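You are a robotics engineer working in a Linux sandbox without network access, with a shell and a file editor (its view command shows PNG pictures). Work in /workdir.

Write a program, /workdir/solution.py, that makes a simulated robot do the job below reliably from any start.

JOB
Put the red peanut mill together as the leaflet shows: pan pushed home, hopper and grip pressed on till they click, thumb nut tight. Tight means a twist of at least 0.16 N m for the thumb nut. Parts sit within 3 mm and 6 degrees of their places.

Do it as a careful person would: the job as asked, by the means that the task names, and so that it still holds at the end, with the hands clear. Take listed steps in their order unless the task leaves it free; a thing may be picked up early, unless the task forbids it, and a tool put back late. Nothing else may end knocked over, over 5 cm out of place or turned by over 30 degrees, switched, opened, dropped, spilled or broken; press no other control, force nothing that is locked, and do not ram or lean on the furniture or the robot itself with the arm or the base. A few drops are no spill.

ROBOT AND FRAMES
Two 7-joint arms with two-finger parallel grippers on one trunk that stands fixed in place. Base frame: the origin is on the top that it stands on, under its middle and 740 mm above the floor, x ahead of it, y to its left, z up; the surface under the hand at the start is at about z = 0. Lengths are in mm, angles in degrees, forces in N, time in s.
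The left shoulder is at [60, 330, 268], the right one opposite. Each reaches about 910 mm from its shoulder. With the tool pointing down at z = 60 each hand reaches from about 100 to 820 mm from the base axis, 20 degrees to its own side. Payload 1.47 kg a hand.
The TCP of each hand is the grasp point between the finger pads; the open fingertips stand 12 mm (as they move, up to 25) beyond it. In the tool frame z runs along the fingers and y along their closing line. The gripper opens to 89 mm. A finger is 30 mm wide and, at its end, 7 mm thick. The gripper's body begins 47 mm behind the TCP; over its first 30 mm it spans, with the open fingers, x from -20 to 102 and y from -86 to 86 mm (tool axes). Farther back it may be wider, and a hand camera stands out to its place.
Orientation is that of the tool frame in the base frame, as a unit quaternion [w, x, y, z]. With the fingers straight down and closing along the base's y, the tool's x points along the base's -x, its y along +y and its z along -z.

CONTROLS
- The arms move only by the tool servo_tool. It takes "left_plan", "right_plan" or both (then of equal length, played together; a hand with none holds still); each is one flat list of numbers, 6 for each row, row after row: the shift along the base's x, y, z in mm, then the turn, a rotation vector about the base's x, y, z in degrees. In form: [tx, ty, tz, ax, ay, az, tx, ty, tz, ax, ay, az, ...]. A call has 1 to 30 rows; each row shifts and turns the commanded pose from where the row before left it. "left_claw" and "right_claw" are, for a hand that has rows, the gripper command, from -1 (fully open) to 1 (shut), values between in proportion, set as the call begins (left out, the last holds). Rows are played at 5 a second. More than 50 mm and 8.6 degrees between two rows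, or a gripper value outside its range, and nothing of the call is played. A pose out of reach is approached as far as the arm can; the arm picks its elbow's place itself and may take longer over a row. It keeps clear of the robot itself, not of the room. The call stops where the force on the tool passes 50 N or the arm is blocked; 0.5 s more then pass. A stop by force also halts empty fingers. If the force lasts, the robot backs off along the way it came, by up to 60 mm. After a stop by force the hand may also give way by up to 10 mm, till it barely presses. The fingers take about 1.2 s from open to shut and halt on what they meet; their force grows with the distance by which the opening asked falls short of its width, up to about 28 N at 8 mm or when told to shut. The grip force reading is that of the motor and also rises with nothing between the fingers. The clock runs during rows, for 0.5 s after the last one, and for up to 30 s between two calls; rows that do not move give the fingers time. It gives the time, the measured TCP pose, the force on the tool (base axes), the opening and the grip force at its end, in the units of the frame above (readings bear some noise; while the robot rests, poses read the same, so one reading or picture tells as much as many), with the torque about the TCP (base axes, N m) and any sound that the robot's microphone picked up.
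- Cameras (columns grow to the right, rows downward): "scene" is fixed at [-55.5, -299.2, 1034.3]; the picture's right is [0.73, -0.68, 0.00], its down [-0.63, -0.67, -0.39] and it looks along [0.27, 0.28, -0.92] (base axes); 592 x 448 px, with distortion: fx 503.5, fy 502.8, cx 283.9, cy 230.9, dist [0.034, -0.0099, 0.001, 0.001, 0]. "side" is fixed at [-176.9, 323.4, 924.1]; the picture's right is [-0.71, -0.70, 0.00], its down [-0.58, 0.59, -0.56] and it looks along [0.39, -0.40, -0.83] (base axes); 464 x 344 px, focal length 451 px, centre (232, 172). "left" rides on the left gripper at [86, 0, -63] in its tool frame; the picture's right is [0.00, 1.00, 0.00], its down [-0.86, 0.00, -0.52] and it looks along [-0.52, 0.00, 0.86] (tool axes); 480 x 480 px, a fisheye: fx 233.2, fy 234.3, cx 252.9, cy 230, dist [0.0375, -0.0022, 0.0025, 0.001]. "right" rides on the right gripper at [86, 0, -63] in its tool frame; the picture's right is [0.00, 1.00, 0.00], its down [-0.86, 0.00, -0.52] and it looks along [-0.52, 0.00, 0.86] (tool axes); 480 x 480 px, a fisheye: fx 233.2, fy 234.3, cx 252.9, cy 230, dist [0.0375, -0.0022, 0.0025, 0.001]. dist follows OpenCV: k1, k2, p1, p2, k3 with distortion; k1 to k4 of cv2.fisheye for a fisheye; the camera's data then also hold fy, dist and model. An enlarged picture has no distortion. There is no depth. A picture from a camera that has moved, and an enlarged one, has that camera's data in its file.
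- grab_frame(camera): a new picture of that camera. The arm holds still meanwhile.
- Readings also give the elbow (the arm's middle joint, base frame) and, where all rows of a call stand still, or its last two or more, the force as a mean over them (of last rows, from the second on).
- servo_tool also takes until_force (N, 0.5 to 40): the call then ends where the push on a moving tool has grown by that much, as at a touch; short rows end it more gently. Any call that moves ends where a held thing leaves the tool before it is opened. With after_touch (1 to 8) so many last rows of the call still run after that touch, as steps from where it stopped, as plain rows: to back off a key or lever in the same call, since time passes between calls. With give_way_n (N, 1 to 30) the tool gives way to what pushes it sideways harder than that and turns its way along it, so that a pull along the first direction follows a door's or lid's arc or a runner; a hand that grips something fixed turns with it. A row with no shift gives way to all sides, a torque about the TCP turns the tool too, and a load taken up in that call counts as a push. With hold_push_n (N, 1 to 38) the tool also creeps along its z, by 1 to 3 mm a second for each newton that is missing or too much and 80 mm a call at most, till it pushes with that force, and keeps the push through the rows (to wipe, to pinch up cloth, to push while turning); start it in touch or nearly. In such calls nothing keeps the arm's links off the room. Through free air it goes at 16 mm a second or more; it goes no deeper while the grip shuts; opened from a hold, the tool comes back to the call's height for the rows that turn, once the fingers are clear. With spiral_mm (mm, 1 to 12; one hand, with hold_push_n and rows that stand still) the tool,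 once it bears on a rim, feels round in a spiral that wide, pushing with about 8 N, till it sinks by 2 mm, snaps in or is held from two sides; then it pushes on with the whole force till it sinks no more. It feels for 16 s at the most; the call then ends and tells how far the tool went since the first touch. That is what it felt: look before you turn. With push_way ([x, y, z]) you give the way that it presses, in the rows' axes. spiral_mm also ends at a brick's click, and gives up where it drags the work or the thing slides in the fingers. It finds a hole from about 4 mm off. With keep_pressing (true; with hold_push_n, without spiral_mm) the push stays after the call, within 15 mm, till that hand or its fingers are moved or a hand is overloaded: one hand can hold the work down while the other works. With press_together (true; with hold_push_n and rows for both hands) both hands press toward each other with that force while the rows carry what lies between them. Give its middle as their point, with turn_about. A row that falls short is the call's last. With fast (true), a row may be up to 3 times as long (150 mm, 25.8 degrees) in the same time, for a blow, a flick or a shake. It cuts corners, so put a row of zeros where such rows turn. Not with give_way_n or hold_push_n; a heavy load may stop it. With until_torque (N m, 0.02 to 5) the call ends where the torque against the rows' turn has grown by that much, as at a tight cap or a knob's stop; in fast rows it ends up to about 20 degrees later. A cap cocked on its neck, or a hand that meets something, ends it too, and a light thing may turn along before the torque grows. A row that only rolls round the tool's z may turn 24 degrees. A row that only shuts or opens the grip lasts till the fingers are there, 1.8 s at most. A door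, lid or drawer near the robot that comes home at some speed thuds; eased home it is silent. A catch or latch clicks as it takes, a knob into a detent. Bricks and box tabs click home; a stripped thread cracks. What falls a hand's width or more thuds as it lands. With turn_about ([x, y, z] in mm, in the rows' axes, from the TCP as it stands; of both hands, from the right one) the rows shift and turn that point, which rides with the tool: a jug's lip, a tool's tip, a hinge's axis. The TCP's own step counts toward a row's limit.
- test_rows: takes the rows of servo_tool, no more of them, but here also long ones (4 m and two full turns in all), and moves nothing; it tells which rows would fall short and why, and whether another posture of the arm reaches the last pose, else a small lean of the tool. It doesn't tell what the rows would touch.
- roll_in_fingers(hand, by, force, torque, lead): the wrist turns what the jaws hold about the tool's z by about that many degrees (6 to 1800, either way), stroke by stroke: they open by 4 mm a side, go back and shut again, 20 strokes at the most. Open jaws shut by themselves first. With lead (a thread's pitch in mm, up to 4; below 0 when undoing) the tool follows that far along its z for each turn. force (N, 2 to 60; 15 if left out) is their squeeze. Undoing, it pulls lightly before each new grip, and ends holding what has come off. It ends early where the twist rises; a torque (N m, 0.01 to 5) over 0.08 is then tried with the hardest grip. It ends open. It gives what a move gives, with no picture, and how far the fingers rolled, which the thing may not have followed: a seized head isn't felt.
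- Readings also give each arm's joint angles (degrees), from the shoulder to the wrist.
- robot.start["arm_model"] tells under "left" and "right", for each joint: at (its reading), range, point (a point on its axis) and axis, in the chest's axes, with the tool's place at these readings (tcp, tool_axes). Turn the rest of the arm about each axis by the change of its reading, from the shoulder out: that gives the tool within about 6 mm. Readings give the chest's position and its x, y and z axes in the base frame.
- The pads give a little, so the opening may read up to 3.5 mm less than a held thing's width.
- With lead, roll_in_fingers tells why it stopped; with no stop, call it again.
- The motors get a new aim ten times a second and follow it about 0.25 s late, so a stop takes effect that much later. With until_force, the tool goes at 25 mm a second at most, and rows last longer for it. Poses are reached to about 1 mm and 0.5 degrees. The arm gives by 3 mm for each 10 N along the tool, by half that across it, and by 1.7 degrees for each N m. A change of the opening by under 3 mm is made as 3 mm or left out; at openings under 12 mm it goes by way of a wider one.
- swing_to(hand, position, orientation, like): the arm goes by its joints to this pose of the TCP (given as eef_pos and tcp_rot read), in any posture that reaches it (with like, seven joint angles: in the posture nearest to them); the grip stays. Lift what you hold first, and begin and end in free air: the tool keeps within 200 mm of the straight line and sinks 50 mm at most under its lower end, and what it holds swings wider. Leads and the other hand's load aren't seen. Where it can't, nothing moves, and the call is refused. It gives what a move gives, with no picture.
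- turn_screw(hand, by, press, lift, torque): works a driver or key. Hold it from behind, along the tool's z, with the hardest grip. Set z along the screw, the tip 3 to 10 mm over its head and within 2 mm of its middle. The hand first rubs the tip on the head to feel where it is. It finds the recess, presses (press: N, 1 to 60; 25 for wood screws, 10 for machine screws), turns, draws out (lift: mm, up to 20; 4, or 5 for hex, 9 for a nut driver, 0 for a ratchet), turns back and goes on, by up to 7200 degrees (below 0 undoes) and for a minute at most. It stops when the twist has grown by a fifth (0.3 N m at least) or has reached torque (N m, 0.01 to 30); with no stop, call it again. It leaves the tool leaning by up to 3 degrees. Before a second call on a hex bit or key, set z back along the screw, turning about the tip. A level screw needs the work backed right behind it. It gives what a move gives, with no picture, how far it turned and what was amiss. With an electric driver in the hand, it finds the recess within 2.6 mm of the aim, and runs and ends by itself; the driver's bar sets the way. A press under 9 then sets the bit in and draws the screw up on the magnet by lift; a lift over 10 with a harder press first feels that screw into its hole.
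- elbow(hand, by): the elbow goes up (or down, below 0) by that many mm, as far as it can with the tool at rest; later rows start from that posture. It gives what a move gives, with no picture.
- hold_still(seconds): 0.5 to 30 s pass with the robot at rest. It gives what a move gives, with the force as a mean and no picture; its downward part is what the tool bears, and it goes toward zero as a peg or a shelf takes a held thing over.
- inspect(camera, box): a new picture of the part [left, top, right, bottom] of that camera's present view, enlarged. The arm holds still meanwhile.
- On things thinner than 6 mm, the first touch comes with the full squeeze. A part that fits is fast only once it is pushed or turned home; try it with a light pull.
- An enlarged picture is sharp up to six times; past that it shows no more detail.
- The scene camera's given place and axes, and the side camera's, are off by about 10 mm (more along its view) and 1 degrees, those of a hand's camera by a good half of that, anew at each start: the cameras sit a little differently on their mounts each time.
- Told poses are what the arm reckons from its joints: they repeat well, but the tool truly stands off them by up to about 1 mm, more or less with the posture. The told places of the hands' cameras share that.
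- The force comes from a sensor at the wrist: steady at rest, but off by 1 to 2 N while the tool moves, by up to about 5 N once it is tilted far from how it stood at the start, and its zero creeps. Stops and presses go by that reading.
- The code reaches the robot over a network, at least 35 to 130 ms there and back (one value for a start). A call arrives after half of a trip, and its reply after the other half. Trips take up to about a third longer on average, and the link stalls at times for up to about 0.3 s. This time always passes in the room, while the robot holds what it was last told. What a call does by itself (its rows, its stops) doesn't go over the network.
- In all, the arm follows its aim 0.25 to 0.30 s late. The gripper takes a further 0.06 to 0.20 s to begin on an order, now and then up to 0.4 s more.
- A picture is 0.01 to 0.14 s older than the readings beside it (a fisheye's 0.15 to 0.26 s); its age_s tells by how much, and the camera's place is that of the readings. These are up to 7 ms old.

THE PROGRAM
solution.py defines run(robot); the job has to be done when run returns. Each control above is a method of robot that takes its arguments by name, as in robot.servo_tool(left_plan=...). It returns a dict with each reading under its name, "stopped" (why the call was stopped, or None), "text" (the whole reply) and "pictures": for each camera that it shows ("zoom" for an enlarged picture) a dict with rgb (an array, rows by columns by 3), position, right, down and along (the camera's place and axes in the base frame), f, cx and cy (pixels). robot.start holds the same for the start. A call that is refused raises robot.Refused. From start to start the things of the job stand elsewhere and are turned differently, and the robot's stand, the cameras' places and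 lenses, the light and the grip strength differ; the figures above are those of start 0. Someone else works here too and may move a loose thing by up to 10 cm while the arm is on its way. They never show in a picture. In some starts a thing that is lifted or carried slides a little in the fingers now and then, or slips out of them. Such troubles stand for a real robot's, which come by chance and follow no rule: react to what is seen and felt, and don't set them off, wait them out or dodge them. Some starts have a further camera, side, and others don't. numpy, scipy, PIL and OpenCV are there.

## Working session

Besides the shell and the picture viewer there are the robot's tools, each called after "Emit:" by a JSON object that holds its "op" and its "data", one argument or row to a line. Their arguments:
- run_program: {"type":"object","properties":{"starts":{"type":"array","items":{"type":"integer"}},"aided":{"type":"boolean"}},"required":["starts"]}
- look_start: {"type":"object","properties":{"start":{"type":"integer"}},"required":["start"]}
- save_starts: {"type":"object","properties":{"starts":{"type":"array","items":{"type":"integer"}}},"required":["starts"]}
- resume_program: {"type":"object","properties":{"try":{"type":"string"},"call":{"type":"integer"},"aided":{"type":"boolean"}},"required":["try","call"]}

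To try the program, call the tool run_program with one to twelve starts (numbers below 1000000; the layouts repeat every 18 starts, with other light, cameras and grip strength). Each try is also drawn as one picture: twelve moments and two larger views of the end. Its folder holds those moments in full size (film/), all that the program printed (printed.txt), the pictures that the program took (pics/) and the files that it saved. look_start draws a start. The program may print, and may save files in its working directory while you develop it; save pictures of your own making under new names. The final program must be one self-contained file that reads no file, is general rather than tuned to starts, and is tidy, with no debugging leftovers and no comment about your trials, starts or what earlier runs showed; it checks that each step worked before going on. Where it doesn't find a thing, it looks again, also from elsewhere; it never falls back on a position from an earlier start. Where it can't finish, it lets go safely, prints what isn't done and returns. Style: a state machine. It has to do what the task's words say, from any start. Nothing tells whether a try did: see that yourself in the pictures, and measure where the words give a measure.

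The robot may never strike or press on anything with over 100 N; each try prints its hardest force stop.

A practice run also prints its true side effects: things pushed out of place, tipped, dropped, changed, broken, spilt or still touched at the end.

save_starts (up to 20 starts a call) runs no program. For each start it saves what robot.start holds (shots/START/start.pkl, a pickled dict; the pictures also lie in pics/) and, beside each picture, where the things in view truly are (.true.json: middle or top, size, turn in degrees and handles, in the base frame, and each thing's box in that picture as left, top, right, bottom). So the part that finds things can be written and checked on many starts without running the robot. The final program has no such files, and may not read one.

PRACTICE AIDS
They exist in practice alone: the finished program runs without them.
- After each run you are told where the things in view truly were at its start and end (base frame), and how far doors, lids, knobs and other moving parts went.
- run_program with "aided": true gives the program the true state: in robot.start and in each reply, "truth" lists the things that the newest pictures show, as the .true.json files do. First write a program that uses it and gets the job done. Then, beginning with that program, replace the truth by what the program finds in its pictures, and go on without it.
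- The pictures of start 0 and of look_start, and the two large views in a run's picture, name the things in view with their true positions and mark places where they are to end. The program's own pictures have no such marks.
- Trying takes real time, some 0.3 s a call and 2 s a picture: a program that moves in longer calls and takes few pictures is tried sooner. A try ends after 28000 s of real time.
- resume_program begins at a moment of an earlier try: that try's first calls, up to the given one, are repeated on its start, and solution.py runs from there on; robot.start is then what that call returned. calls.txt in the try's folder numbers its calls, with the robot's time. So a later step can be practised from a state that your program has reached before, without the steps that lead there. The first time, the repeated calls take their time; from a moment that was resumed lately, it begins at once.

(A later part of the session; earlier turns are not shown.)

```bash
cd /workdir && cat src/j_work.py src/k_job.py
```

```text
# ---------------------------------------------------------------- handling parts

TOUCH = 7.0
CATCH = 1.5


class Worker(Scout):
    """Takes hold of parts, measures them against the mill and moves them near other things."""

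    def __init__(self, rig, world):
        super().__init__(rig, world)
        self.exits = {hand: [] for hand in HANDS}

    def swept(self, option):
        arm = self.rig.arms[option.hand]
        return whole_arm(arm, arm.solve(option.way, option.posture, 12)[0]).reshape(-1, 4)

    def begin(self, options, opening=None):
        """Takes an arm to the start of the first of the options that it has a way to."""
        for option in options[:8]:
            hand = option.hand
            if opening and abs(opening(option) - self.rig.opening(hand)) > 2:
                self.rig.jaws(hand, opening(option))
            if room_between(self.swept(option)[None], self.arm_balls(other(hand)))[0] < 40:
                if not self.retire(other(hand)) and not (self.retire(hand) and self.retire(other(hand))):
                    continue
            if self.travel(hand, option.posture) or (self.retire(other(hand)) and self.travel(hand, option.posture)):
                return option
        raise Trouble("no way was found")

    def creep(self, hand, goal, speed=25.0):
        """Goes straight to a pose until something is touched; tells whether that happened."""
        return self.rig.move(hand, goal, speed, until_force=TOUCH)

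    def ease(self, hand, start, way, distances, limit):
        """Goes from a pose along a direction in small steps, yielding to side forces, until it pushes with
        the limit or something snaps in; tells whether that happened."""
        rig, aside = self.rig, np.zeros(3)
        zero, rig.heard = rig.force(hand), ""
        for distance in distances:
            stopped = rig.move(hand, raised(start, distance * way + aside), 25, until_force=limit + 4)
            force = rig.force(hand) - zero
            if stopped or -force @ way > limit or "snap" in rig.heard:
                return True
            across = force - (force @ way) * way
            aside += 0.1 * across * (np.linalg.norm(across) > 1.5)
        return False

    def withdraw(self, hand):
        """Goes back out by the way that the hand came in."""
        while self.exits[hand]:
            goal = self.exits[hand].pop()
            if all(self.rig.move(hand, goal, until_force=20) for _ in range(2)):
                raise Trouble(f"the {hand} hand was caught on its way out")

    def let_go(self, hand):
        grasp, self.load[hand] = self.load[hand], None
        self.rig.jaws(hand, grasp.width + GAPE)
        self.withdraw(hand)

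    def holding(self, hand):
        return self.load[hand] is not None and -5 < self.rig.opening(hand) - self.load[hand].width < 3

    def check_hold(self, hand):
        if not self.holding(hand):
            raise Trouble(f"the {self.load[hand].name} isn't in the {hand} hand")

    def held(self, hand):
        return self.rig.tool(hand) @ inv(self.load[hand].pose)

    def confirm(self, hand, name, place):
        """Where a part lies, by a look from the hand that is about to take it."""
        body = BODIES[name]
        view = self.rig.look(hand, apply(place, body.centre), body.radius + 15)
        fit = Fit([(body, UPRIGHT)], place, [view], (2.5, 2.5, 0.4, 0.7, 0.7, 2.5), self.world.things(name))
        if fit.points < 60:
            return place
        if fit.score < 0.25:
            raise Trouble(f"the {name} isn't where it was")
        return fit.pose

    def take(self, options, place):
        """Shuts a hand on a part; tells which hand."""
        option = self.begin(options, lambda option: option.detail.width + GAPE)
        hand, grasp = option.hand, option.detail
        self.exits[hand] = []
        for station in (1, 2):
            place = self.confirm(hand, grasp.name, place)
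            way = approach(place @ grasp.pose)
            self.exits[hand].append(way[station - 1])
            if self.creep(hand, way[station]) and gap(self.rig.tool(hand), way[station])[0] > 2:
                raise Trouble(f"the {hand} hand met something on its way to the {grasp.name}")
        self.rig.jaws(hand, 0)
        self.load[hand] = grasp
        self.check_hold(hand)
        return hand

    def watch(self, hand, point, tool, shun=None, front=None):
        """Sets the other hand's camera where it sees a point from another side than this hand's will."""
        own = unit((tool @ self.rig.mounts[hand])[:3, 3] - point)

        def dislike(eyes):
            lines = unit(eyes - point)
            behind = 0 if front is None else 8 * np.maximum(0, 0.2 - lines @ front)
            return (4 * (lines @ own) ** 2 + 6 * (lines @ tool[:3, 1]) ** 2 + 2 * lines[:, 2] + behind +
                    np.linalg.norm(eyes - point, axis=1) / 100)

        return self.aim(other(hand), point, [260, 320, 400], [30, 47, 62], dislike, shun)

    def anchor(self, views, point, name, place):
        """Sets the cameras' poses right by the mill as their views show it."""
        world = self.world
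        found = [(view, Fit(world.assembly(name), world.mill, [view], (1.5, 1.5, 1, 0.2, 0.2, 0.5),
                            [(BODIES[name], place)], apply(inv(world.mill), point))) for view in views]
        sure = [fit for _, fit in found if fit.points > 150]
        if sure and max(fit.score for fit in sure) < 0.25:
            raise Moved("the mill isn't where it was")
        if len(sure) == 2 and min(fit.score for fit in sure) > 0.3:
            world.mill = level(blend(sure[0].pose, sure[1].pose, 0.5), BOARD_TOP)
        for view, fit in found:
            if fit.score > 0.25:
                view.camera = world.mill @ inv(fit.pose) @ view.camera

    def measure(self, hand, cameras, point, radius, at_mill):
        """Finds out how the part sits in the hand."""
        self.check_hold(hand)
        grasp, held = self.load[hand], self.held(hand)
        views = [self.rig.look(camera, point, radius) for camera in cameras]
        if at_mill:
            self.anchor(views, point, grasp.name, held)
        tool = self.rig.tool(hand)

        def fitted(pivots, spread):
            guesses = [tool @ turn(EY, pivot, (0, 0, 12)) @ inv(grasp.pose) for pivot in pivots]
            return best_fit(BODIES[grasp.name], guesses, views, spread, self.world.things(grasp.name),
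                            pivot=apply(grasp.pose, (0, 0, 12)), play=0.2, frame=tool)

        fit = fitted([0], (2.5, 1.2, 2.5, 1.5, 4, 1.5))
        if fit.score < 0.42:
            rival = fitted([0, -15, 15, -30, 30], (5, 1.2, 5, 2, 7, 2))
            fit = rival if rival.score > fit.score + 0.04 else fit
        if fit.score < 0.25:
            raise Trouble(f"the {grasp.name} wasn't made out in the {hand} hand")
        self.load[hand] = grasp._replace(pose=inv(fit.pose) @ tool)

    def swivel(self, hand):
        """Turns the held crank about the rod till it points as the leaflet shows."""
        start, off = self.rig.aims[hand], heading((inv(self.world.mill) @ self.held(hand))[:3, 0])
        count = int(np.ceil(abs(off) / 6))
        for i in range(count if abs(off) > 0.7 else 0):
            if self.creep(hand, turn(EZ, -off * (i + 1) / count, self.world.mill[:3, 3]) @ start):
                raise Trouble("the crank wouldn't turn")
        self.exits[hand] = [shift(z=45) @ self.rig.tool(hand)]

    def screw_down(self, hand):
        """Rolls the held nut on until it is tight; tells whether it is."""
        for _ in range(6):
            reply = self.rig.call("roll_in_fingers", hand=hand, by=1800, lead=1.0, torque=0.25, force=20)
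            self.rig.aims[hand], self.rig.settled = self.rig.tool(hand), False
            self.exits[hand] = [shift(z=45) @ self.rig.tool(hand)]
            if reply["stopped"]:
                return "torque asked for" in reply["stopped"]
        return False


# ---------------------------------------------------------------- the job

ORDER = ("pan", "burr", "auger", "hopper", "cover", "crank", "nut", "grip")
CLICKS = ("hopper", "grip")
MOST_SETBACKS = 7


class Job(Worker):
    """The state machine: each state does one step, checks it and returns the next state."""

    def __init__(self, robot):
        super().__init__(Rig(robot), World())
        self.planner = Planner(self.rig.arms, self.world)
        self.finished, self.setbacks, self.stagings = set(), Counter(), Counter()
        self.last_seen = {}
        self.part = self.hand = self.target = self.path = self.cameras = None

    def run(self):
        state = self.survey
        while state:
            state = self.advance(state)

    def advance(self, state):
        try:
            return state()
        except Trouble as trouble:
            print(f"{self.part or 'bench'}, {state.__name__}: {trouble}")
            self.setbacks[self.part] += 1
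            if self.setbacks[self.part] >= MOST_SETBACKS:
                return self.give_up
            return self.follow_mill if isinstance(trouble, Moved) else self.recover

    def survey(self):
        """Finds the mill, the furniture and the parts, and calibrates the cameras on the mill."""
        world, shots = self.world, self.sweep()
        views = [view for _, _, view in shots]
        world.mill = find_mill(views)
        if world.mill is None:
            raise Trouble("the mill wasn't found")
        for hand in HANDS:
            self.calibrate(hand)
        for hand, tool, view in shots:
            view.camera = tool @ self.rig.mounts[hand]
        chart = Chart(views)
        world.board, world.leaflet = find_furniture(chart, views, world.mounted())
        for name in RESTS:
            self.locate(name, views, chart)
        return self.choose

    def choose(self):
        self.part = next((name for name in ORDER if name not in self.finished), None)
        if self.part is None:
            return self.review
        if self.part in self.world.seats:
            return self.press if self.part in PUSHES else self.tighten
        if self.part not in self.world.loose:
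            return self.seek
        return self.gauge if self.part == "crank" else self.pick

    def seek(self):
        """Looks for the part round the place where it was last seen, then all over the bench."""
        if self.part in self.last_seen:
            x, y, _ = point = self.last_seen.pop(self.part)
            hand = HANDS[int(y < 0)]
            self.make_way(hand, point)
            views = [view for aside in (-60, 60) for _, _, view in self.overview(hand, x, y + aside)]
            if views and self.locate(self.part, views, Chart(views)):
                return self.choose
        views = [view for _, _, view in self.sweep()]
        if not self.locate(self.part, views, Chart(views)):
            raise Trouble("it wasn't found")
        return self.choose

    def gauge(self):
        """Finds how the auger's square is turned."""
        auger = self.world.mill @ SEATS["auger"]
        views = self.close_views(apply(auger, SQUARE.centre), 25)
        fit = best_fit(SQUARE, [auger @ turn(EZ, spin) for spin in range(0, 90, 15)], views,
                       (1, 1, 0.7, 0.2, 0.2, 7), self.world.mounted("auger"))
        if fit.score < 0.2:
            raise Trouble("the auger's square wasn't made out")
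        self.world.square = wrap(heading((inv(auger) @ fit.pose)[:3, 0]), 90)
        return self.pick

    def pick(self):
        """Takes the part so that it can go into the mill or, failing that, be set down in a better place."""
        name, place = self.part, self.world.loose[self.part]
        self.target = self.planner.seating(name)
        options = self.planner.picks(name, place, self.target)
        cost = options[0].cost if options else np.inf
        if cost > 8:
            staging = self.planner.staging(name)
            detours = self.planner.picks(name, place, staging)
            if detours and detours[0].cost + 4 * (1 + self.stagings[name]) < cost:
                self.target, options = staging, detours
        self.last_seen[name] = apply(place, BODIES[name].centre)
        self.hand = self.take(options, place)
        del self.world.loose[name]
        self.withdraw(self.hand)
        self.check_hold(self.hand)
        return self.carry

    def carry(self):
        """Brings the part over its target and measures how it sits in the hand."""
        hand, grasp = self.hand, self.load[self.hand]
        options = self.planner.fittings(hand, grasp, self.target)
        if not options and self.target.in_mill:
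            self.target = self.planner.staging(self.part)
            options = self.planner.fittings(hand, grasp, self.target)
        option = self.begin(options)
        self.last_seen[self.part] = self.held(hand)[:3, 3]
        self.check_hold(hand)
        self.path = inv(self.world.mill) @ option.detail
        front = -self.world.mill[:3, 1] if self.part == "pan" and self.target.in_mill else None
        watched = self.watch(hand, self.focus(self.path[1]), option.way[1], self.swept(option), front)
        self.cameras = [hand] + [other(hand)] * watched
        point = apply(self.held(hand), BODIES[self.part].centre * (1, 1, 0)) - 30 * EZ
        self.measure(hand, self.cameras, point, 125, self.target.in_mill)
        slid = gap(self.load[hand].pose, grasp.pose)
        if slid[0] > 4 or slid[1] > 6:
            return self.carry
        return self.insert if self.target.in_mill else self.set_down

    def focus(self, local):
        """The point to look at when the part is at a pose in the mill's frame."""
        return apply(self.world.mill @ local, (0, 45, 20) if self.part == "pan" else (0, 0, 0))

    def tool_for(self, local):
        return self.world.mill @ local @ self.load[self.hand].pose

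    def set_down(self):
        """Stands the part on a free spot."""
        hand, (above, near, spot) = self.hand, self.path
        self.stagings[self.part] += 1
        self.exits[hand] = [self.tool_for(above)]
        if self.creep(hand, self.tool_for(near)):
            raise Trouble("the spot to set it down on isn't free")
        self.rig.move(hand, self.tool_for(shift(z=-1.5) @ spot), 12, until_force=4)
        place = self.held(hand)
        self.let_go(hand)
        self.last_seen[self.part] = apply(place, BODIES[self.part].centre)
        if (found := self.examine(self.part, place)) is not None:
            self.world.loose[self.part] = found
        return self.choose

    def line_up(self, local):
        """Brings the held part to a pose in the mill's frame, as the cameras see it."""
        for _ in range(3):
            before = self.tool_for(local)
            self.measure(self.hand, self.cameras, self.focus(local), 75, True)
            shifted, turned = gap(self.tool_for(local), before)
            if shifted > 6 or turned > 7:
                raise Trouble("it has shifted in the fingers")
            self.creep(self.hand, self.tool_for(local))
            if shifted < 1 and turned < 1.5:
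                break

    def insert(self):
        """Lines the part up just short of its place and eases it in."""
        hand, name, (entry, gate, stop, *_) = self.hand, self.part, self.path
        way = EY if name == "pan" else -EZ
        gate = raised(stop, -way * ((stop - gate)[:3, 3] @ way))

        def short():
            return (stop - inv(self.world.mill) @ self.held(hand))[:3, 3] @ way

        self.exits[hand] = [self.tool_for(entry)]
        self.creep(hand, self.tool_for(gate))
        self.exits[hand].append(self.tool_for(gate))
        length = back = (stop - gate)[:3, 3] @ way
        for nudge in (0, 0), (0, 0), *arc(0.8, count=4):
            self.line_up(raised(stop, -way * back))
            steps = [d for d in np.arange(-1, back - 1, 2)[::-1] if d < 7 or d > length - 17 or d % 16 == 15]
            aside = nudge[0] * EX + nudge[1] * np.cross(way, EX)
            self.ease(hand, self.tool_for(raised(stop, aside)), self.world.mill[:3, :3] @ way, np.negative(steps), 3)
            self.check_hold(hand)
            if short() < 1.5 + CATCH * (name in CLICKS):
                break
            back = min(length, short() + 4)
            self.creep(hand, self.tool_for(raised(stop, -way * back)))
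        else:
            raise Trouble("it wouldn't go in")
        self.exits[hand] = [raised(self.rig.tool(hand), EZ * (entry - stop)[2, 3])]
        if name == "crank":
            self.swivel(hand)
        self.world.seats[name] = SEATS[name] if name == "crank" else stop
        if name == "nut":
            self.world.seats[name] = SEATS[name]
            if self.screw_down(hand):
                self.finished.add(name)
        elif name not in PUSHES:
            self.finished.add(name)
        self.let_go(hand)
        return self.verify

    def sits(self, views, point):
        """Whether the views show the part where it was left."""
        name, world = self.part, self.world
        self.anchor(views, point, name, world.mill @ world.seats[name])
        place = world.mill @ world.seats[name]
        spread = (0.7, 4, 1, 1, 1, 1) if name == "pan" else (1, 1, 2, 2, 2, 2)
        fit = Fit([(BODIES[name], UPRIGHT)], place, views, spread, world.mounted(name), frame=world.mill, play=0.2)
        off = inv(place) @ fit.pose
        if fit.score < 0.3 or np.linalg.norm(off[:3, 3]) > 2.5 + CATCH * (name in PUSHES) or angle(off[:3, 2], EZ) > 5.5:
            return False
        if name == "crank":
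            world.seats[name] = inv(world.mill) @ fit.pose
        return True

    def verify(self):
        """Looks at the part from where the hands are and, in doubt, from better places."""
        name = self.part
        point = apply(self.world.mill @ self.world.seats[name], (0, 0, 20) if name == "pan" else BODIES[name].centre)
        if not (self.sits([self.rig.look(hand, point, 80) for hand in self.cameras], point) or
                self.sits(self.close_views(point, 80), point)):
            self.finished.discard(name)
            del self.world.seats[name]
            self.last_seen[name] = point
            raise Trouble("it doesn't sit in its place")
        return self.choose

    def press(self):
        """Pushes the pan home, or presses the hopper or the grip on till it clicks."""
        name, world, push = self.part, self.world, PUSHES[self.part][0]
        short = (world.seat(name) - world.seats[name])[:3, 3] @ push.way
        option = self.begin(self.planner.pushes(name, short), lambda option: option.detail[0])
        hand, (above, ready, end), left = option.hand, option.way, option.detail[1]
        way = unit((end - ready)[:3, 3])
        self.exits[hand] = [above]
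        if self.creep(hand, ready):
            raise Trouble(f"the {hand} hand met something on its way to push")
        self.exits[hand].append(ready)
        self.creep(hand, raised(end, -4 * way))
        steps = [0] if left else np.arange(-2, 16, 1.5)
        touched = self.ease(hand, end, way, steps, 28 if name in CLICKS else 4)
        missing = (end - self.rig.tool(hand))[:3, 3] @ way
        self.withdraw(hand)
        if missing > 3:
            raise Trouble(f"it stuck {missing:.0f} mm short")
        world.seats[name] = world.seat(name) @ pose(-push.way * left)
        if left:
            return self.press
        if not touched or (name in CLICKS and "snap" not in self.rig.heard):
            raise Trouble("it wasn't felt to go home")
        self.finished.add(name)
        self.cameras = [hand]
        return self.verify

    def tighten(self):
        """Takes the nut again where it sits and rolls it on."""
        place = self.world.mill @ SEATS["nut"]
        hand = self.take(self.planner.picks("nut", place, Target([(np.array([place] * 3), 0)], 15, True)), place)
        tight = self.screw_down(hand)
        self.let_go(hand)
        if not tight:
            raise Trouble("it didn't get tight")
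        self.finished.add("nut")
        self.cameras = [hand]
        return self.verify

    def review(self):
        """Takes the hands clear."""
        for hand in HANDS:
            self.retire(hand)
        print("The mill is assembled.")

    def recover(self):
        """Gets the hands free and goes on from what they hold."""
        for hand in HANDS:
            if self.load[hand] and not self.holding(hand):
                self.let_go(hand)
            self.withdraw(hand)
        if self.world.leaflet is None:
            return self.survey
        if self.hand and self.load[self.hand]:
            return self.carry
        self.world.loose.pop(self.part, None)
        return self.choose

    def follow_mill(self):
        return self.recover

    def give_up(self):
        print("Not done:", ", ".join(name for name in ORDER if name not in self.finished))


def run(robot):
    Job(robot).run()
```

```bash
cd /workdir && cat tools/harness.py tools/mk.sh tools/dev.py tools/show.py tools/t_plan.py
```

```text
# ======== dev harness ========
import pickle,time,sys,os,glob
RESUME=None   # (try, call)
STOP_AFTER=None
np.set_printoptions(precision=1,suppress=True,linewidth=200)
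_T0=time.time(); LOG=[]
def log(*a): LOG.append(' '.join(map(str,a))); open('log.txt','a').write(LOG[-1]+'\n')
class Dev:
    def __init__(s,robot): s.r=robot; s.Refused=robot.Refused; s.start=robot.start; s.n=0; s.t=0
    def __getattr__(s,name):
        def f(**k):
            try: r=getattr(s.r,name)(**k)
            except s.Refused as e: log('   REFUSED',name,e,np.round(k.get('like',0))); raise
            s.n+=1; s.t=r.get('time',s.t)
            extra=[l for l in r['text'].split('\n') if not l.startswith(('left','right','chest','time','truth'))]
            h=k.get('hand') or ('left' if 'left_plan' in k else 'right')
            if name=='servo_tool' and (extra or k.get(h+'_claw')==1):
                log('   >',s.n,h[0],[e.replace('the force on the tool changed by as much as was asked','touch').split(';')[0][:110] for e in extra] or '','p',r[h+'_eef_pos'],'F',r[h+'_force'],'w',r[h+'_width'])
            elif extra and name not in('grab_frame','inspect'): log('   >',s.n,name,[e[:110] for e in extra])
            if name=='swing_to':
                d=np.abs(np.array(r[k['hand']+'_joint angles'])-k['like']).max()
                if d>12: log('   POSTURE OFF',s.n,np.round(k['like']),r[k['hand']+'_joint angles'])
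            return r
        return f
_NAMES={id(b):n for n,b in BODIES.items()}; _NAMES[id(SQUARE)]='square'
_DEV=[None]; _CNT=Counter()
def overlay(tag,fit):
    pieces,views,others,guess=fit.args; ims=[]
    for v in views:
        s=420/v.rgb.shape[1]; im=cv2.resize((255*(v.rgb[:,:,::-1]/255.)**0.8).astype(np.uint8),None,fx=s,fy=s,interpolation=cv2.INTER_AREA)
        sets=[(pieces,fit.pose,others,(0,255,0))]
        if _DEV[0].world.mill is not None and tag not in('examine','confirm'): sets.append((_DEV[0].world.assembly(_DEV[0].part),_DEV[0].world.mill,[(pieces[0][0],fit.pose)],(255,255,0)))
        for p,T,o,col in sets:
            rows=visible_edges(p,T,v,o,350)
            if len(rows):
                for a,b in (v.project(rows[:,:3])+.5)*s-.5: cv2.circle(im,(int(a*16),int(b*16)),10,col,-1,cv2.LINE_AA,4)
        ims.append(cv2.resize(im,(420,420)))
    n=f"{_DEV[0].rig.robot.n:04d}_{_NAMES[id(pieces[0][0])]}_{tag}"
    if ims: cv2.imwrite(n+'.jpg',np.hstack(ims))
    pickle.dump(dict(views=[(cv2.imencode('.png',v.rgb)[1],v.camera,v.focal,v.middle,[a for b,a in v.screens]) for v in views],pose=fit.pose,guess=guess,others=[(_NAMES[id(b)],a) for b,a in others if id(b) in _NAMES]),open(n+'.pkl','wb'))
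_FITS=[]
_init=Fit.__init__
def _fit(self,pieces,guess,views,spread,others=(),*a,**k):
    _init(self,pieces,guess,views,spread,others,*a,**k); self.args=(pieces,views,list(others),guess); _FITS.append(self); del _FITS[:-40]
Fit.__init__=_fit
def _d(a,b,frame=None):
    R=np.eye(3) if frame is None else frame[:3,:3].T
    return f"{R@(a[:3,3]-b[:3,3])} {R@rotvec(a@inv(b))}"
def wrapm(cls,name,after):
    f=getattr(cls,name)
    def g(self,*a,**k):
        _FITS.clear(); r=None
        try: r=f(self,*a,**k); return r
        finally: after(self,r,*a,**k)
    g.__name__=name; setattr(cls,name,g)
def _best(body):
    fs=[f for f in _FITS if f.args[0][0][0] is body and f.args[1]]
    return max([f for f in fs if f.args[1][0] is fs[-1].args[1][0]],key=lambda f:f.score) if fs else None
def _anchors(): return ' '.join(f"[{f.score:.2f}/{f.points} {(apply(f.pose@inv(f.args[3]),f.pivot)-f.pivot)}]" for f in _FITS if f.args[0][0][0] is BODIES['mill'])
def _report(tag,body,self):
    f=_best(body)
    if f: log(f"   {tag} {self.rig.robot.n} {_NAMES[id(body)]} {np.round(f.scores,2).tolist()} n{f.points}",_d(f.pose,f.args[3],self.world.mill) if tag!='examine' else f"{apply(f.pose,body.centre)} tilt {angle(f.pose[:3,2],EZ):.0f} yaw {heading(f.pose[:3,0]):.0f}",_anchors()); overlay(tag,f)
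wrapm(Scout,'examine',lambda s,r,n,*g:_report('examine',BODIES[n],s))
wrapm(Worker,'confirm',lambda s,r,h,n,p:_report('confirm',BODIES[n],s))
wrapm(Worker,'measure',lambda s,r,*a:_report('measure',BODIES[s.part],s))
wrapm(Job,'sits',lambda s,r,*a:_report('verify',BODIES[s.part],s))
wrapm(Job,'gauge',lambda s,r:(_report('gauge',SQUARE,s),log('   square',round(s.world.square,1))))
def _begun(s,o,*a,**k):
    if o:
        d=o.detail
        if isinstance(d,Grasp):
            G=d.pose; z=G[:3,2]; yaw=heading(np.cross(G[:3,1],EZ)); d=f"w{d.width:.0f} yaw {yaw:.0f} lean {np.degrees(np.arctan2(z@turn(EZ,yaw)[:3,0],-z[2])):.0f} at {G[:3,3]}"
        elif isinstance(d,np.ndarray): d=f"to {(inv(s.world.mill)@d[2])[:3,3]} in_mill {s.target.in_mill}"
        log(f"   begin {o.hand} cost {o.cost:.1f} {d} q {o.posture.round().astype(int).tolist()}")
wrapm(Worker,'begin',_begun)
_ease=Worker.ease
def _e(self,hand,start,way,distances,limit):
    rig=self.rig; mv=rig.move; rec=[]; f0=rig.force(hand); R=self.world.mill[:3,:3].T
    def move(*a,**k):
        r=mv(*a,**k); d=rig.tool(hand)[:3,3]-start[:3,3]; F=rig.force(hand)-f0
        rec.append(f"{d@way:.1f}:{np.linalg.norm(np.cross(d,way)):.1f}"+(f"/F{-F@way:.0f},{np.linalg.norm(np.cross(F,way)):.0f}" if np.linalg.norm(F)>1.5 else '')); return r
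    rig.move=move
    try: return _ease(self,hand,start,way,distances,limit)
    finally: del rig.move; log('   ease',rig.robot.n,' '.join(rec))
Worker.ease=_e
_SKIP=('rig','world','planner')
def run(robot):
    dev=Dev(robot); state=None
    if RESUME:
        c=pickle.load(open(f'/workdir/runs/{RESUME[0]}/ck_{RESUME[1]:04d}.pkl','rb')); dev.start=c['start']; dev.n=RESUME[1]
    first={k:v for k,v in dev.start.items() if k!='pictures'}; first['pictures']={h:dev.start['pictures'][h] for h in HANDS}
    job=_DEV[0]=Job(dev); state=job.survey
    if RESUME:
        job.rig.now=c['now']; job.rig.mounts,job.rig.aims=c['rig']; job.world.__dict__.update(c['world']); job.__dict__.update(c['job']); state=getattr(job,c['state'])
        job.load={h:Grasp(*g) if g else None for h,g in job.load.items()}; job.target=Target(*job.target) if job.target else None
    while state:
        j={k:v for k,v in job.__dict__.items() if k not in _SKIP}; j['load']={h:tuple(g) if g else None for h,g in job.load.items()}; j['target']=tuple(job.target) if job.target else None
        if not os.path.exists(f'ck_{dev.n:04d}.pkl'): pickle.dump(dict(start=first,now={k:v for k,v in job.rig.now.items() if k!='pictures'},rig=(job.rig.mounts,job.rig.aims),world=job.world.__dict__,job=j,state=state.__name__),open(f'ck_{dev.n:04d}.pkl','wb'))
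        if state.__name__!='choose': log(f"{dev.n} {job.part} {state.__name__} (sim {dev.t:.0f}, real {time.time()-_T0:.0f})")
        before=sum(job.setbacks.values()); state=job.advance(state)
        if sum(job.setbacks.values())>before: log('!! TROUBLE')
        if STOP_AFTER in job.finished and state.__name__=='choose': break
    log('end',dev.n,'sim',dev.t,'real',round(time.time()-_T0),dict(job.setbacks))
_print=print
def print(*a): _print(*a); log('  PRINT',*a)
#!/bin/bash
# usage: mk.sh [try call] ; STOP=part
cd /workdir; cat src/*.py tools/harness.py > solution.py
[ -n "$1" ] && sed -i "s/^RESUME=None.*/RESUME=('$1',$2)/" solution.py
[ -n "$STOP" ] && sed -i "s/^STOP_AFTER=None/STOP_AFTER='$STOP'/" solution.py
python3 -c "import ast;ast.parse(open('solution.py').read())" && echo built
import glob,pickle,time,sys,json,inspect,os
SRC=sorted(glob.glob('/workdir/src/*.py'))
for _f in SRC: exec(compile(open(_f).read(),_f,'exec'))
np.set_printoptions(precision=2,suppress=True,linewidth=170)
def told(p):
    u,_,v=np.linalg.svd(np.c_[p['right'],p['down'],p['along']]); return pose(p['position'],u@v)
def old_view(f,he=None):
    p=pickle.load(open(f,'rb')); C=told(p)
    x=np.load(f"/workdir/runs/004_start0/he_{p['cam'][0]}.npy") if he is None else he
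    v=View(p,C@twist(np.r_[x[:3],x[3:]/300])); v.p=p; return v
def draw(view,pieces,T,others=(),size=480,off=None,im=None,col=(0,255,0),gain=1.3):
    s=size/view.rgb.shape[1]
    if im is None: im=cv2.resize((255*(view.rgb[:,:,::-1]/255.)**(1/gain)).astype(np.uint8),None,fx=s,fy=s,interpolation=cv2.INTER_CUBIC)
    rows=visible_edges(pieces,T,view,others)
    if len(rows):
      for u,v in (view.project(rows[:,:3])+.5)*s-.5: cv2.circle(im,(int(u*16),int(v*16)),12,col,-1,cv2.LINE_AA,4)
    return im
def tile(ims,cols,out='/workdir/view/a.png'):
    H=max(i.shape[0] for i in ims);W=max(i.shape[1] for i in ims)
    ims=[np.pad(i,((0,H-i.shape[0]),(0,W-i.shape[1]),(0,0))) for i in ims]
    while len(ims)%cols: ims.append(np.zeros_like(ims[0]))
    cv2.imwrite(out,np.vstack([np.hstack(ims[i:i+cols]) for i in range(0,len(ims),cols)]))
def label(im,t,y=14): cv2.putText(im,t,(3,y),0,0.45,(0,0,0),3);cv2.putText(im,t,(3,y),0,0.45,(0,255,255),1); return im
def load_view(f):
    t=pickle.load(open(f,'rb')); return View({'rgb':t[0],'f':t[2][0],'fy':t[2][1],'cx':t[3][0],'cy':t[3][1]},t[1])
I4=np.eye(4)
NAMES={'peanut mill':'mill','catch pan':'pan','ring burr':'burr','auger':'auger','hopper cover':'cover','crank':'crank','hopper':'hopper','thumb nut':'nut','crank grip':'grip','mill leaflet':'leaflet','mill board':'board'}
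def truth(s):
    return {NAMES[t['name']]:t for f in glob.glob(f'/workdir/shots/{s}/pics/000_*.true.json') for t in json.load(open(f))['things'] if t['name'] in NAMES}
def survey(s):
    f=sorted(glob.glob(f'/workdir/runs/*_start{s}/survey.pkl'))[-1]; d=pickle.load(open(f,'rb'))
    d['views']=[View({'rgb':rgb,'f':fo[0],'fy':fo[1],'cx':m[0],'cy':m[1]},T@d['mounts'][h],gripper_screens(T,88.8)) for h,T,rgb,fo,m in d['shots']]
    return d
ORDER=['pan','burr','auger','hopper','cover','crank','nut','grip']
def world_of(s):
    w=World(); tr=truth(s); w.mill,w.board,w.leaflet,w.loose=pickle.load(open(f'/workdir/shots/{s}/world.pkl','rb'))
    for n,T in w.loose.items():
        b=BODIES[n]
        if tr[n]['tilt']==0: T=level(T,0)
        T=T.copy(); T[:3,3]+=np.array(tr[n]['centre'])-apply(T,b.centre); w.loose[n]=T
    st=pickle.load(open(f'/workdir/shots/{s}/start.pkl','rb')); chest = pose(st["chest position"], np.array(st["chest axes"]).T)
    return w,{h:Arm(st['arm_model'][h],chest) for h in HANDS}
def describe(G):
    z=G[:3,2]; y=G[:3,1]; yaw=heading(np.cross(y,EZ)); f=turn(EZ,yaw)[:3,0]
    return f"yaw {yaw:4.0f} lean {np.degrees(np.arctan2(z@f,-z[2])):4.0f} at {np.round(G[:3,3])}"
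TN={id(b):n for n,b in BODIES.items()}; TN.update({id(TABLE):'table',id(STAND):'stand',id(FOOT):'foot',id(BACK_WALL):'wall',id(CLUTTER):'clutter'})
def worst(things,poses,balls):
    poses=list(poses); r=[(min(room_among([t],carried(p,balls))[0] for p in poses),TN.get(id(t[0]),'?')) for t in things]; r.sort(); return f'{r[0][1]} {r[0][0]:.1f}'
def explain(arms,o,things,opening):
    arm=arms[o.hand]; q=[o.posture]
    for T in o.way[1:]: q.append(arm.solve(T[None],q[-1],12)[0][0])
    q=np.array(q); b=whole_arm(arm,q); r=sorted((room_among([t],b[:,3:11]).min(),TN.get(id(t[0]),'?')) for t in things)[0]
    return f"pads {worst(things,stations(o.way[None]),pad_balls(opening))}; shell {worst(things,stations(o.way[None]),shell_balls(opening))}; strain {arm.strain(q).max():.1f} links {r[1]} {r[0]:.0f} self {room_between(b[:,8:],b[:,:3]).min()+10:.0f} q {q[-1].round().astype(int).tolist()}"
import cv2,numpy as np,sys,glob
ims=[]
for a in sys.argv[2:]:
    for f in sorted(glob.glob(f'/workdir/runs/{sys.argv[1]}*/{a}*.jpg')):
        im=cv2.imread(f); im=np.pad(im,((0,0),(0,840-im.shape[1]),(0,0))); t=f.split('/')[-2][4:]+' '+f.split('/')[-1][:-4]
        cv2.putText(im,t,(3,16),0,0.55,(0,0,0),3);cv2.putText(im,t,(3,16),0,0.55,(0,255,255),1); ims.append(im)
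cols=1 if len(ims)<3 else 2
while len(ims)%cols: ims.append(ims[0]*0)
out=np.vstack([np.hstack(ims[i:i+cols]) for i in range(0,len(ims),cols)])
if cols==2: out=cv2.resize(out,None,fx=.8,fy=.8,interpolation=cv2.INTER_AREA)
cv2.imwrite('/workdir/view/a.png',out)
exec(open('/workdir/tools/dev.py').read())
for s in map(int,sys.argv[1:]):
    w,arms=world_of(s); P=Planner(arms,w); line=f'{s:2d}'; notes=[]
    for n in ORDER:
        o=P.picks(n,w.loose[n],True)
        if o:
            f=P.fittings(o[0].hand,o[0].detail); short=0
            if f and n=='pan': short=-(inv(w.mill@w.seat(n))@f[0].detail[-1])[1,3].round()
            line+=f" {n[:3]} {o[0].hand[0]}{o[0].cost:4.1f}"+('' if f else '!')
            if n in PUSHES and not P.pushes(n,short): line+=' NOPUSH'
            if o[0].cost>5.5:
                notes.append(f"   {n} {describe(o[0].detail.pose)} sl {angle(o[0].way[-1][:3,2],-EZ):.0f} at {w.loose[n][:2,3].round()}\n     pick "+explain(arms,o[0],w.things(n),o[0].detail.width+GAPE)+'\n     fit  '+explain(arms,f[0],w.things(n),o[0].detail.width+GAPE))
        else:
            o=P.picks(n,w.loose[n],False); line+=f' {n[:3]} NONE'
            notes.append(f"   {n:6s} NONE at {w.loose[n][:2,3].round()} "+(f"{o[0].hand[0]} {o[0].cost:4.1f} {describe(o[0].detail.pose)}" if o else 'NO PICK'))
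        w.loose.pop(n); w.seats[n]=SEATS[n]
    print('\n'.join([line]+notes),flush=True)
```

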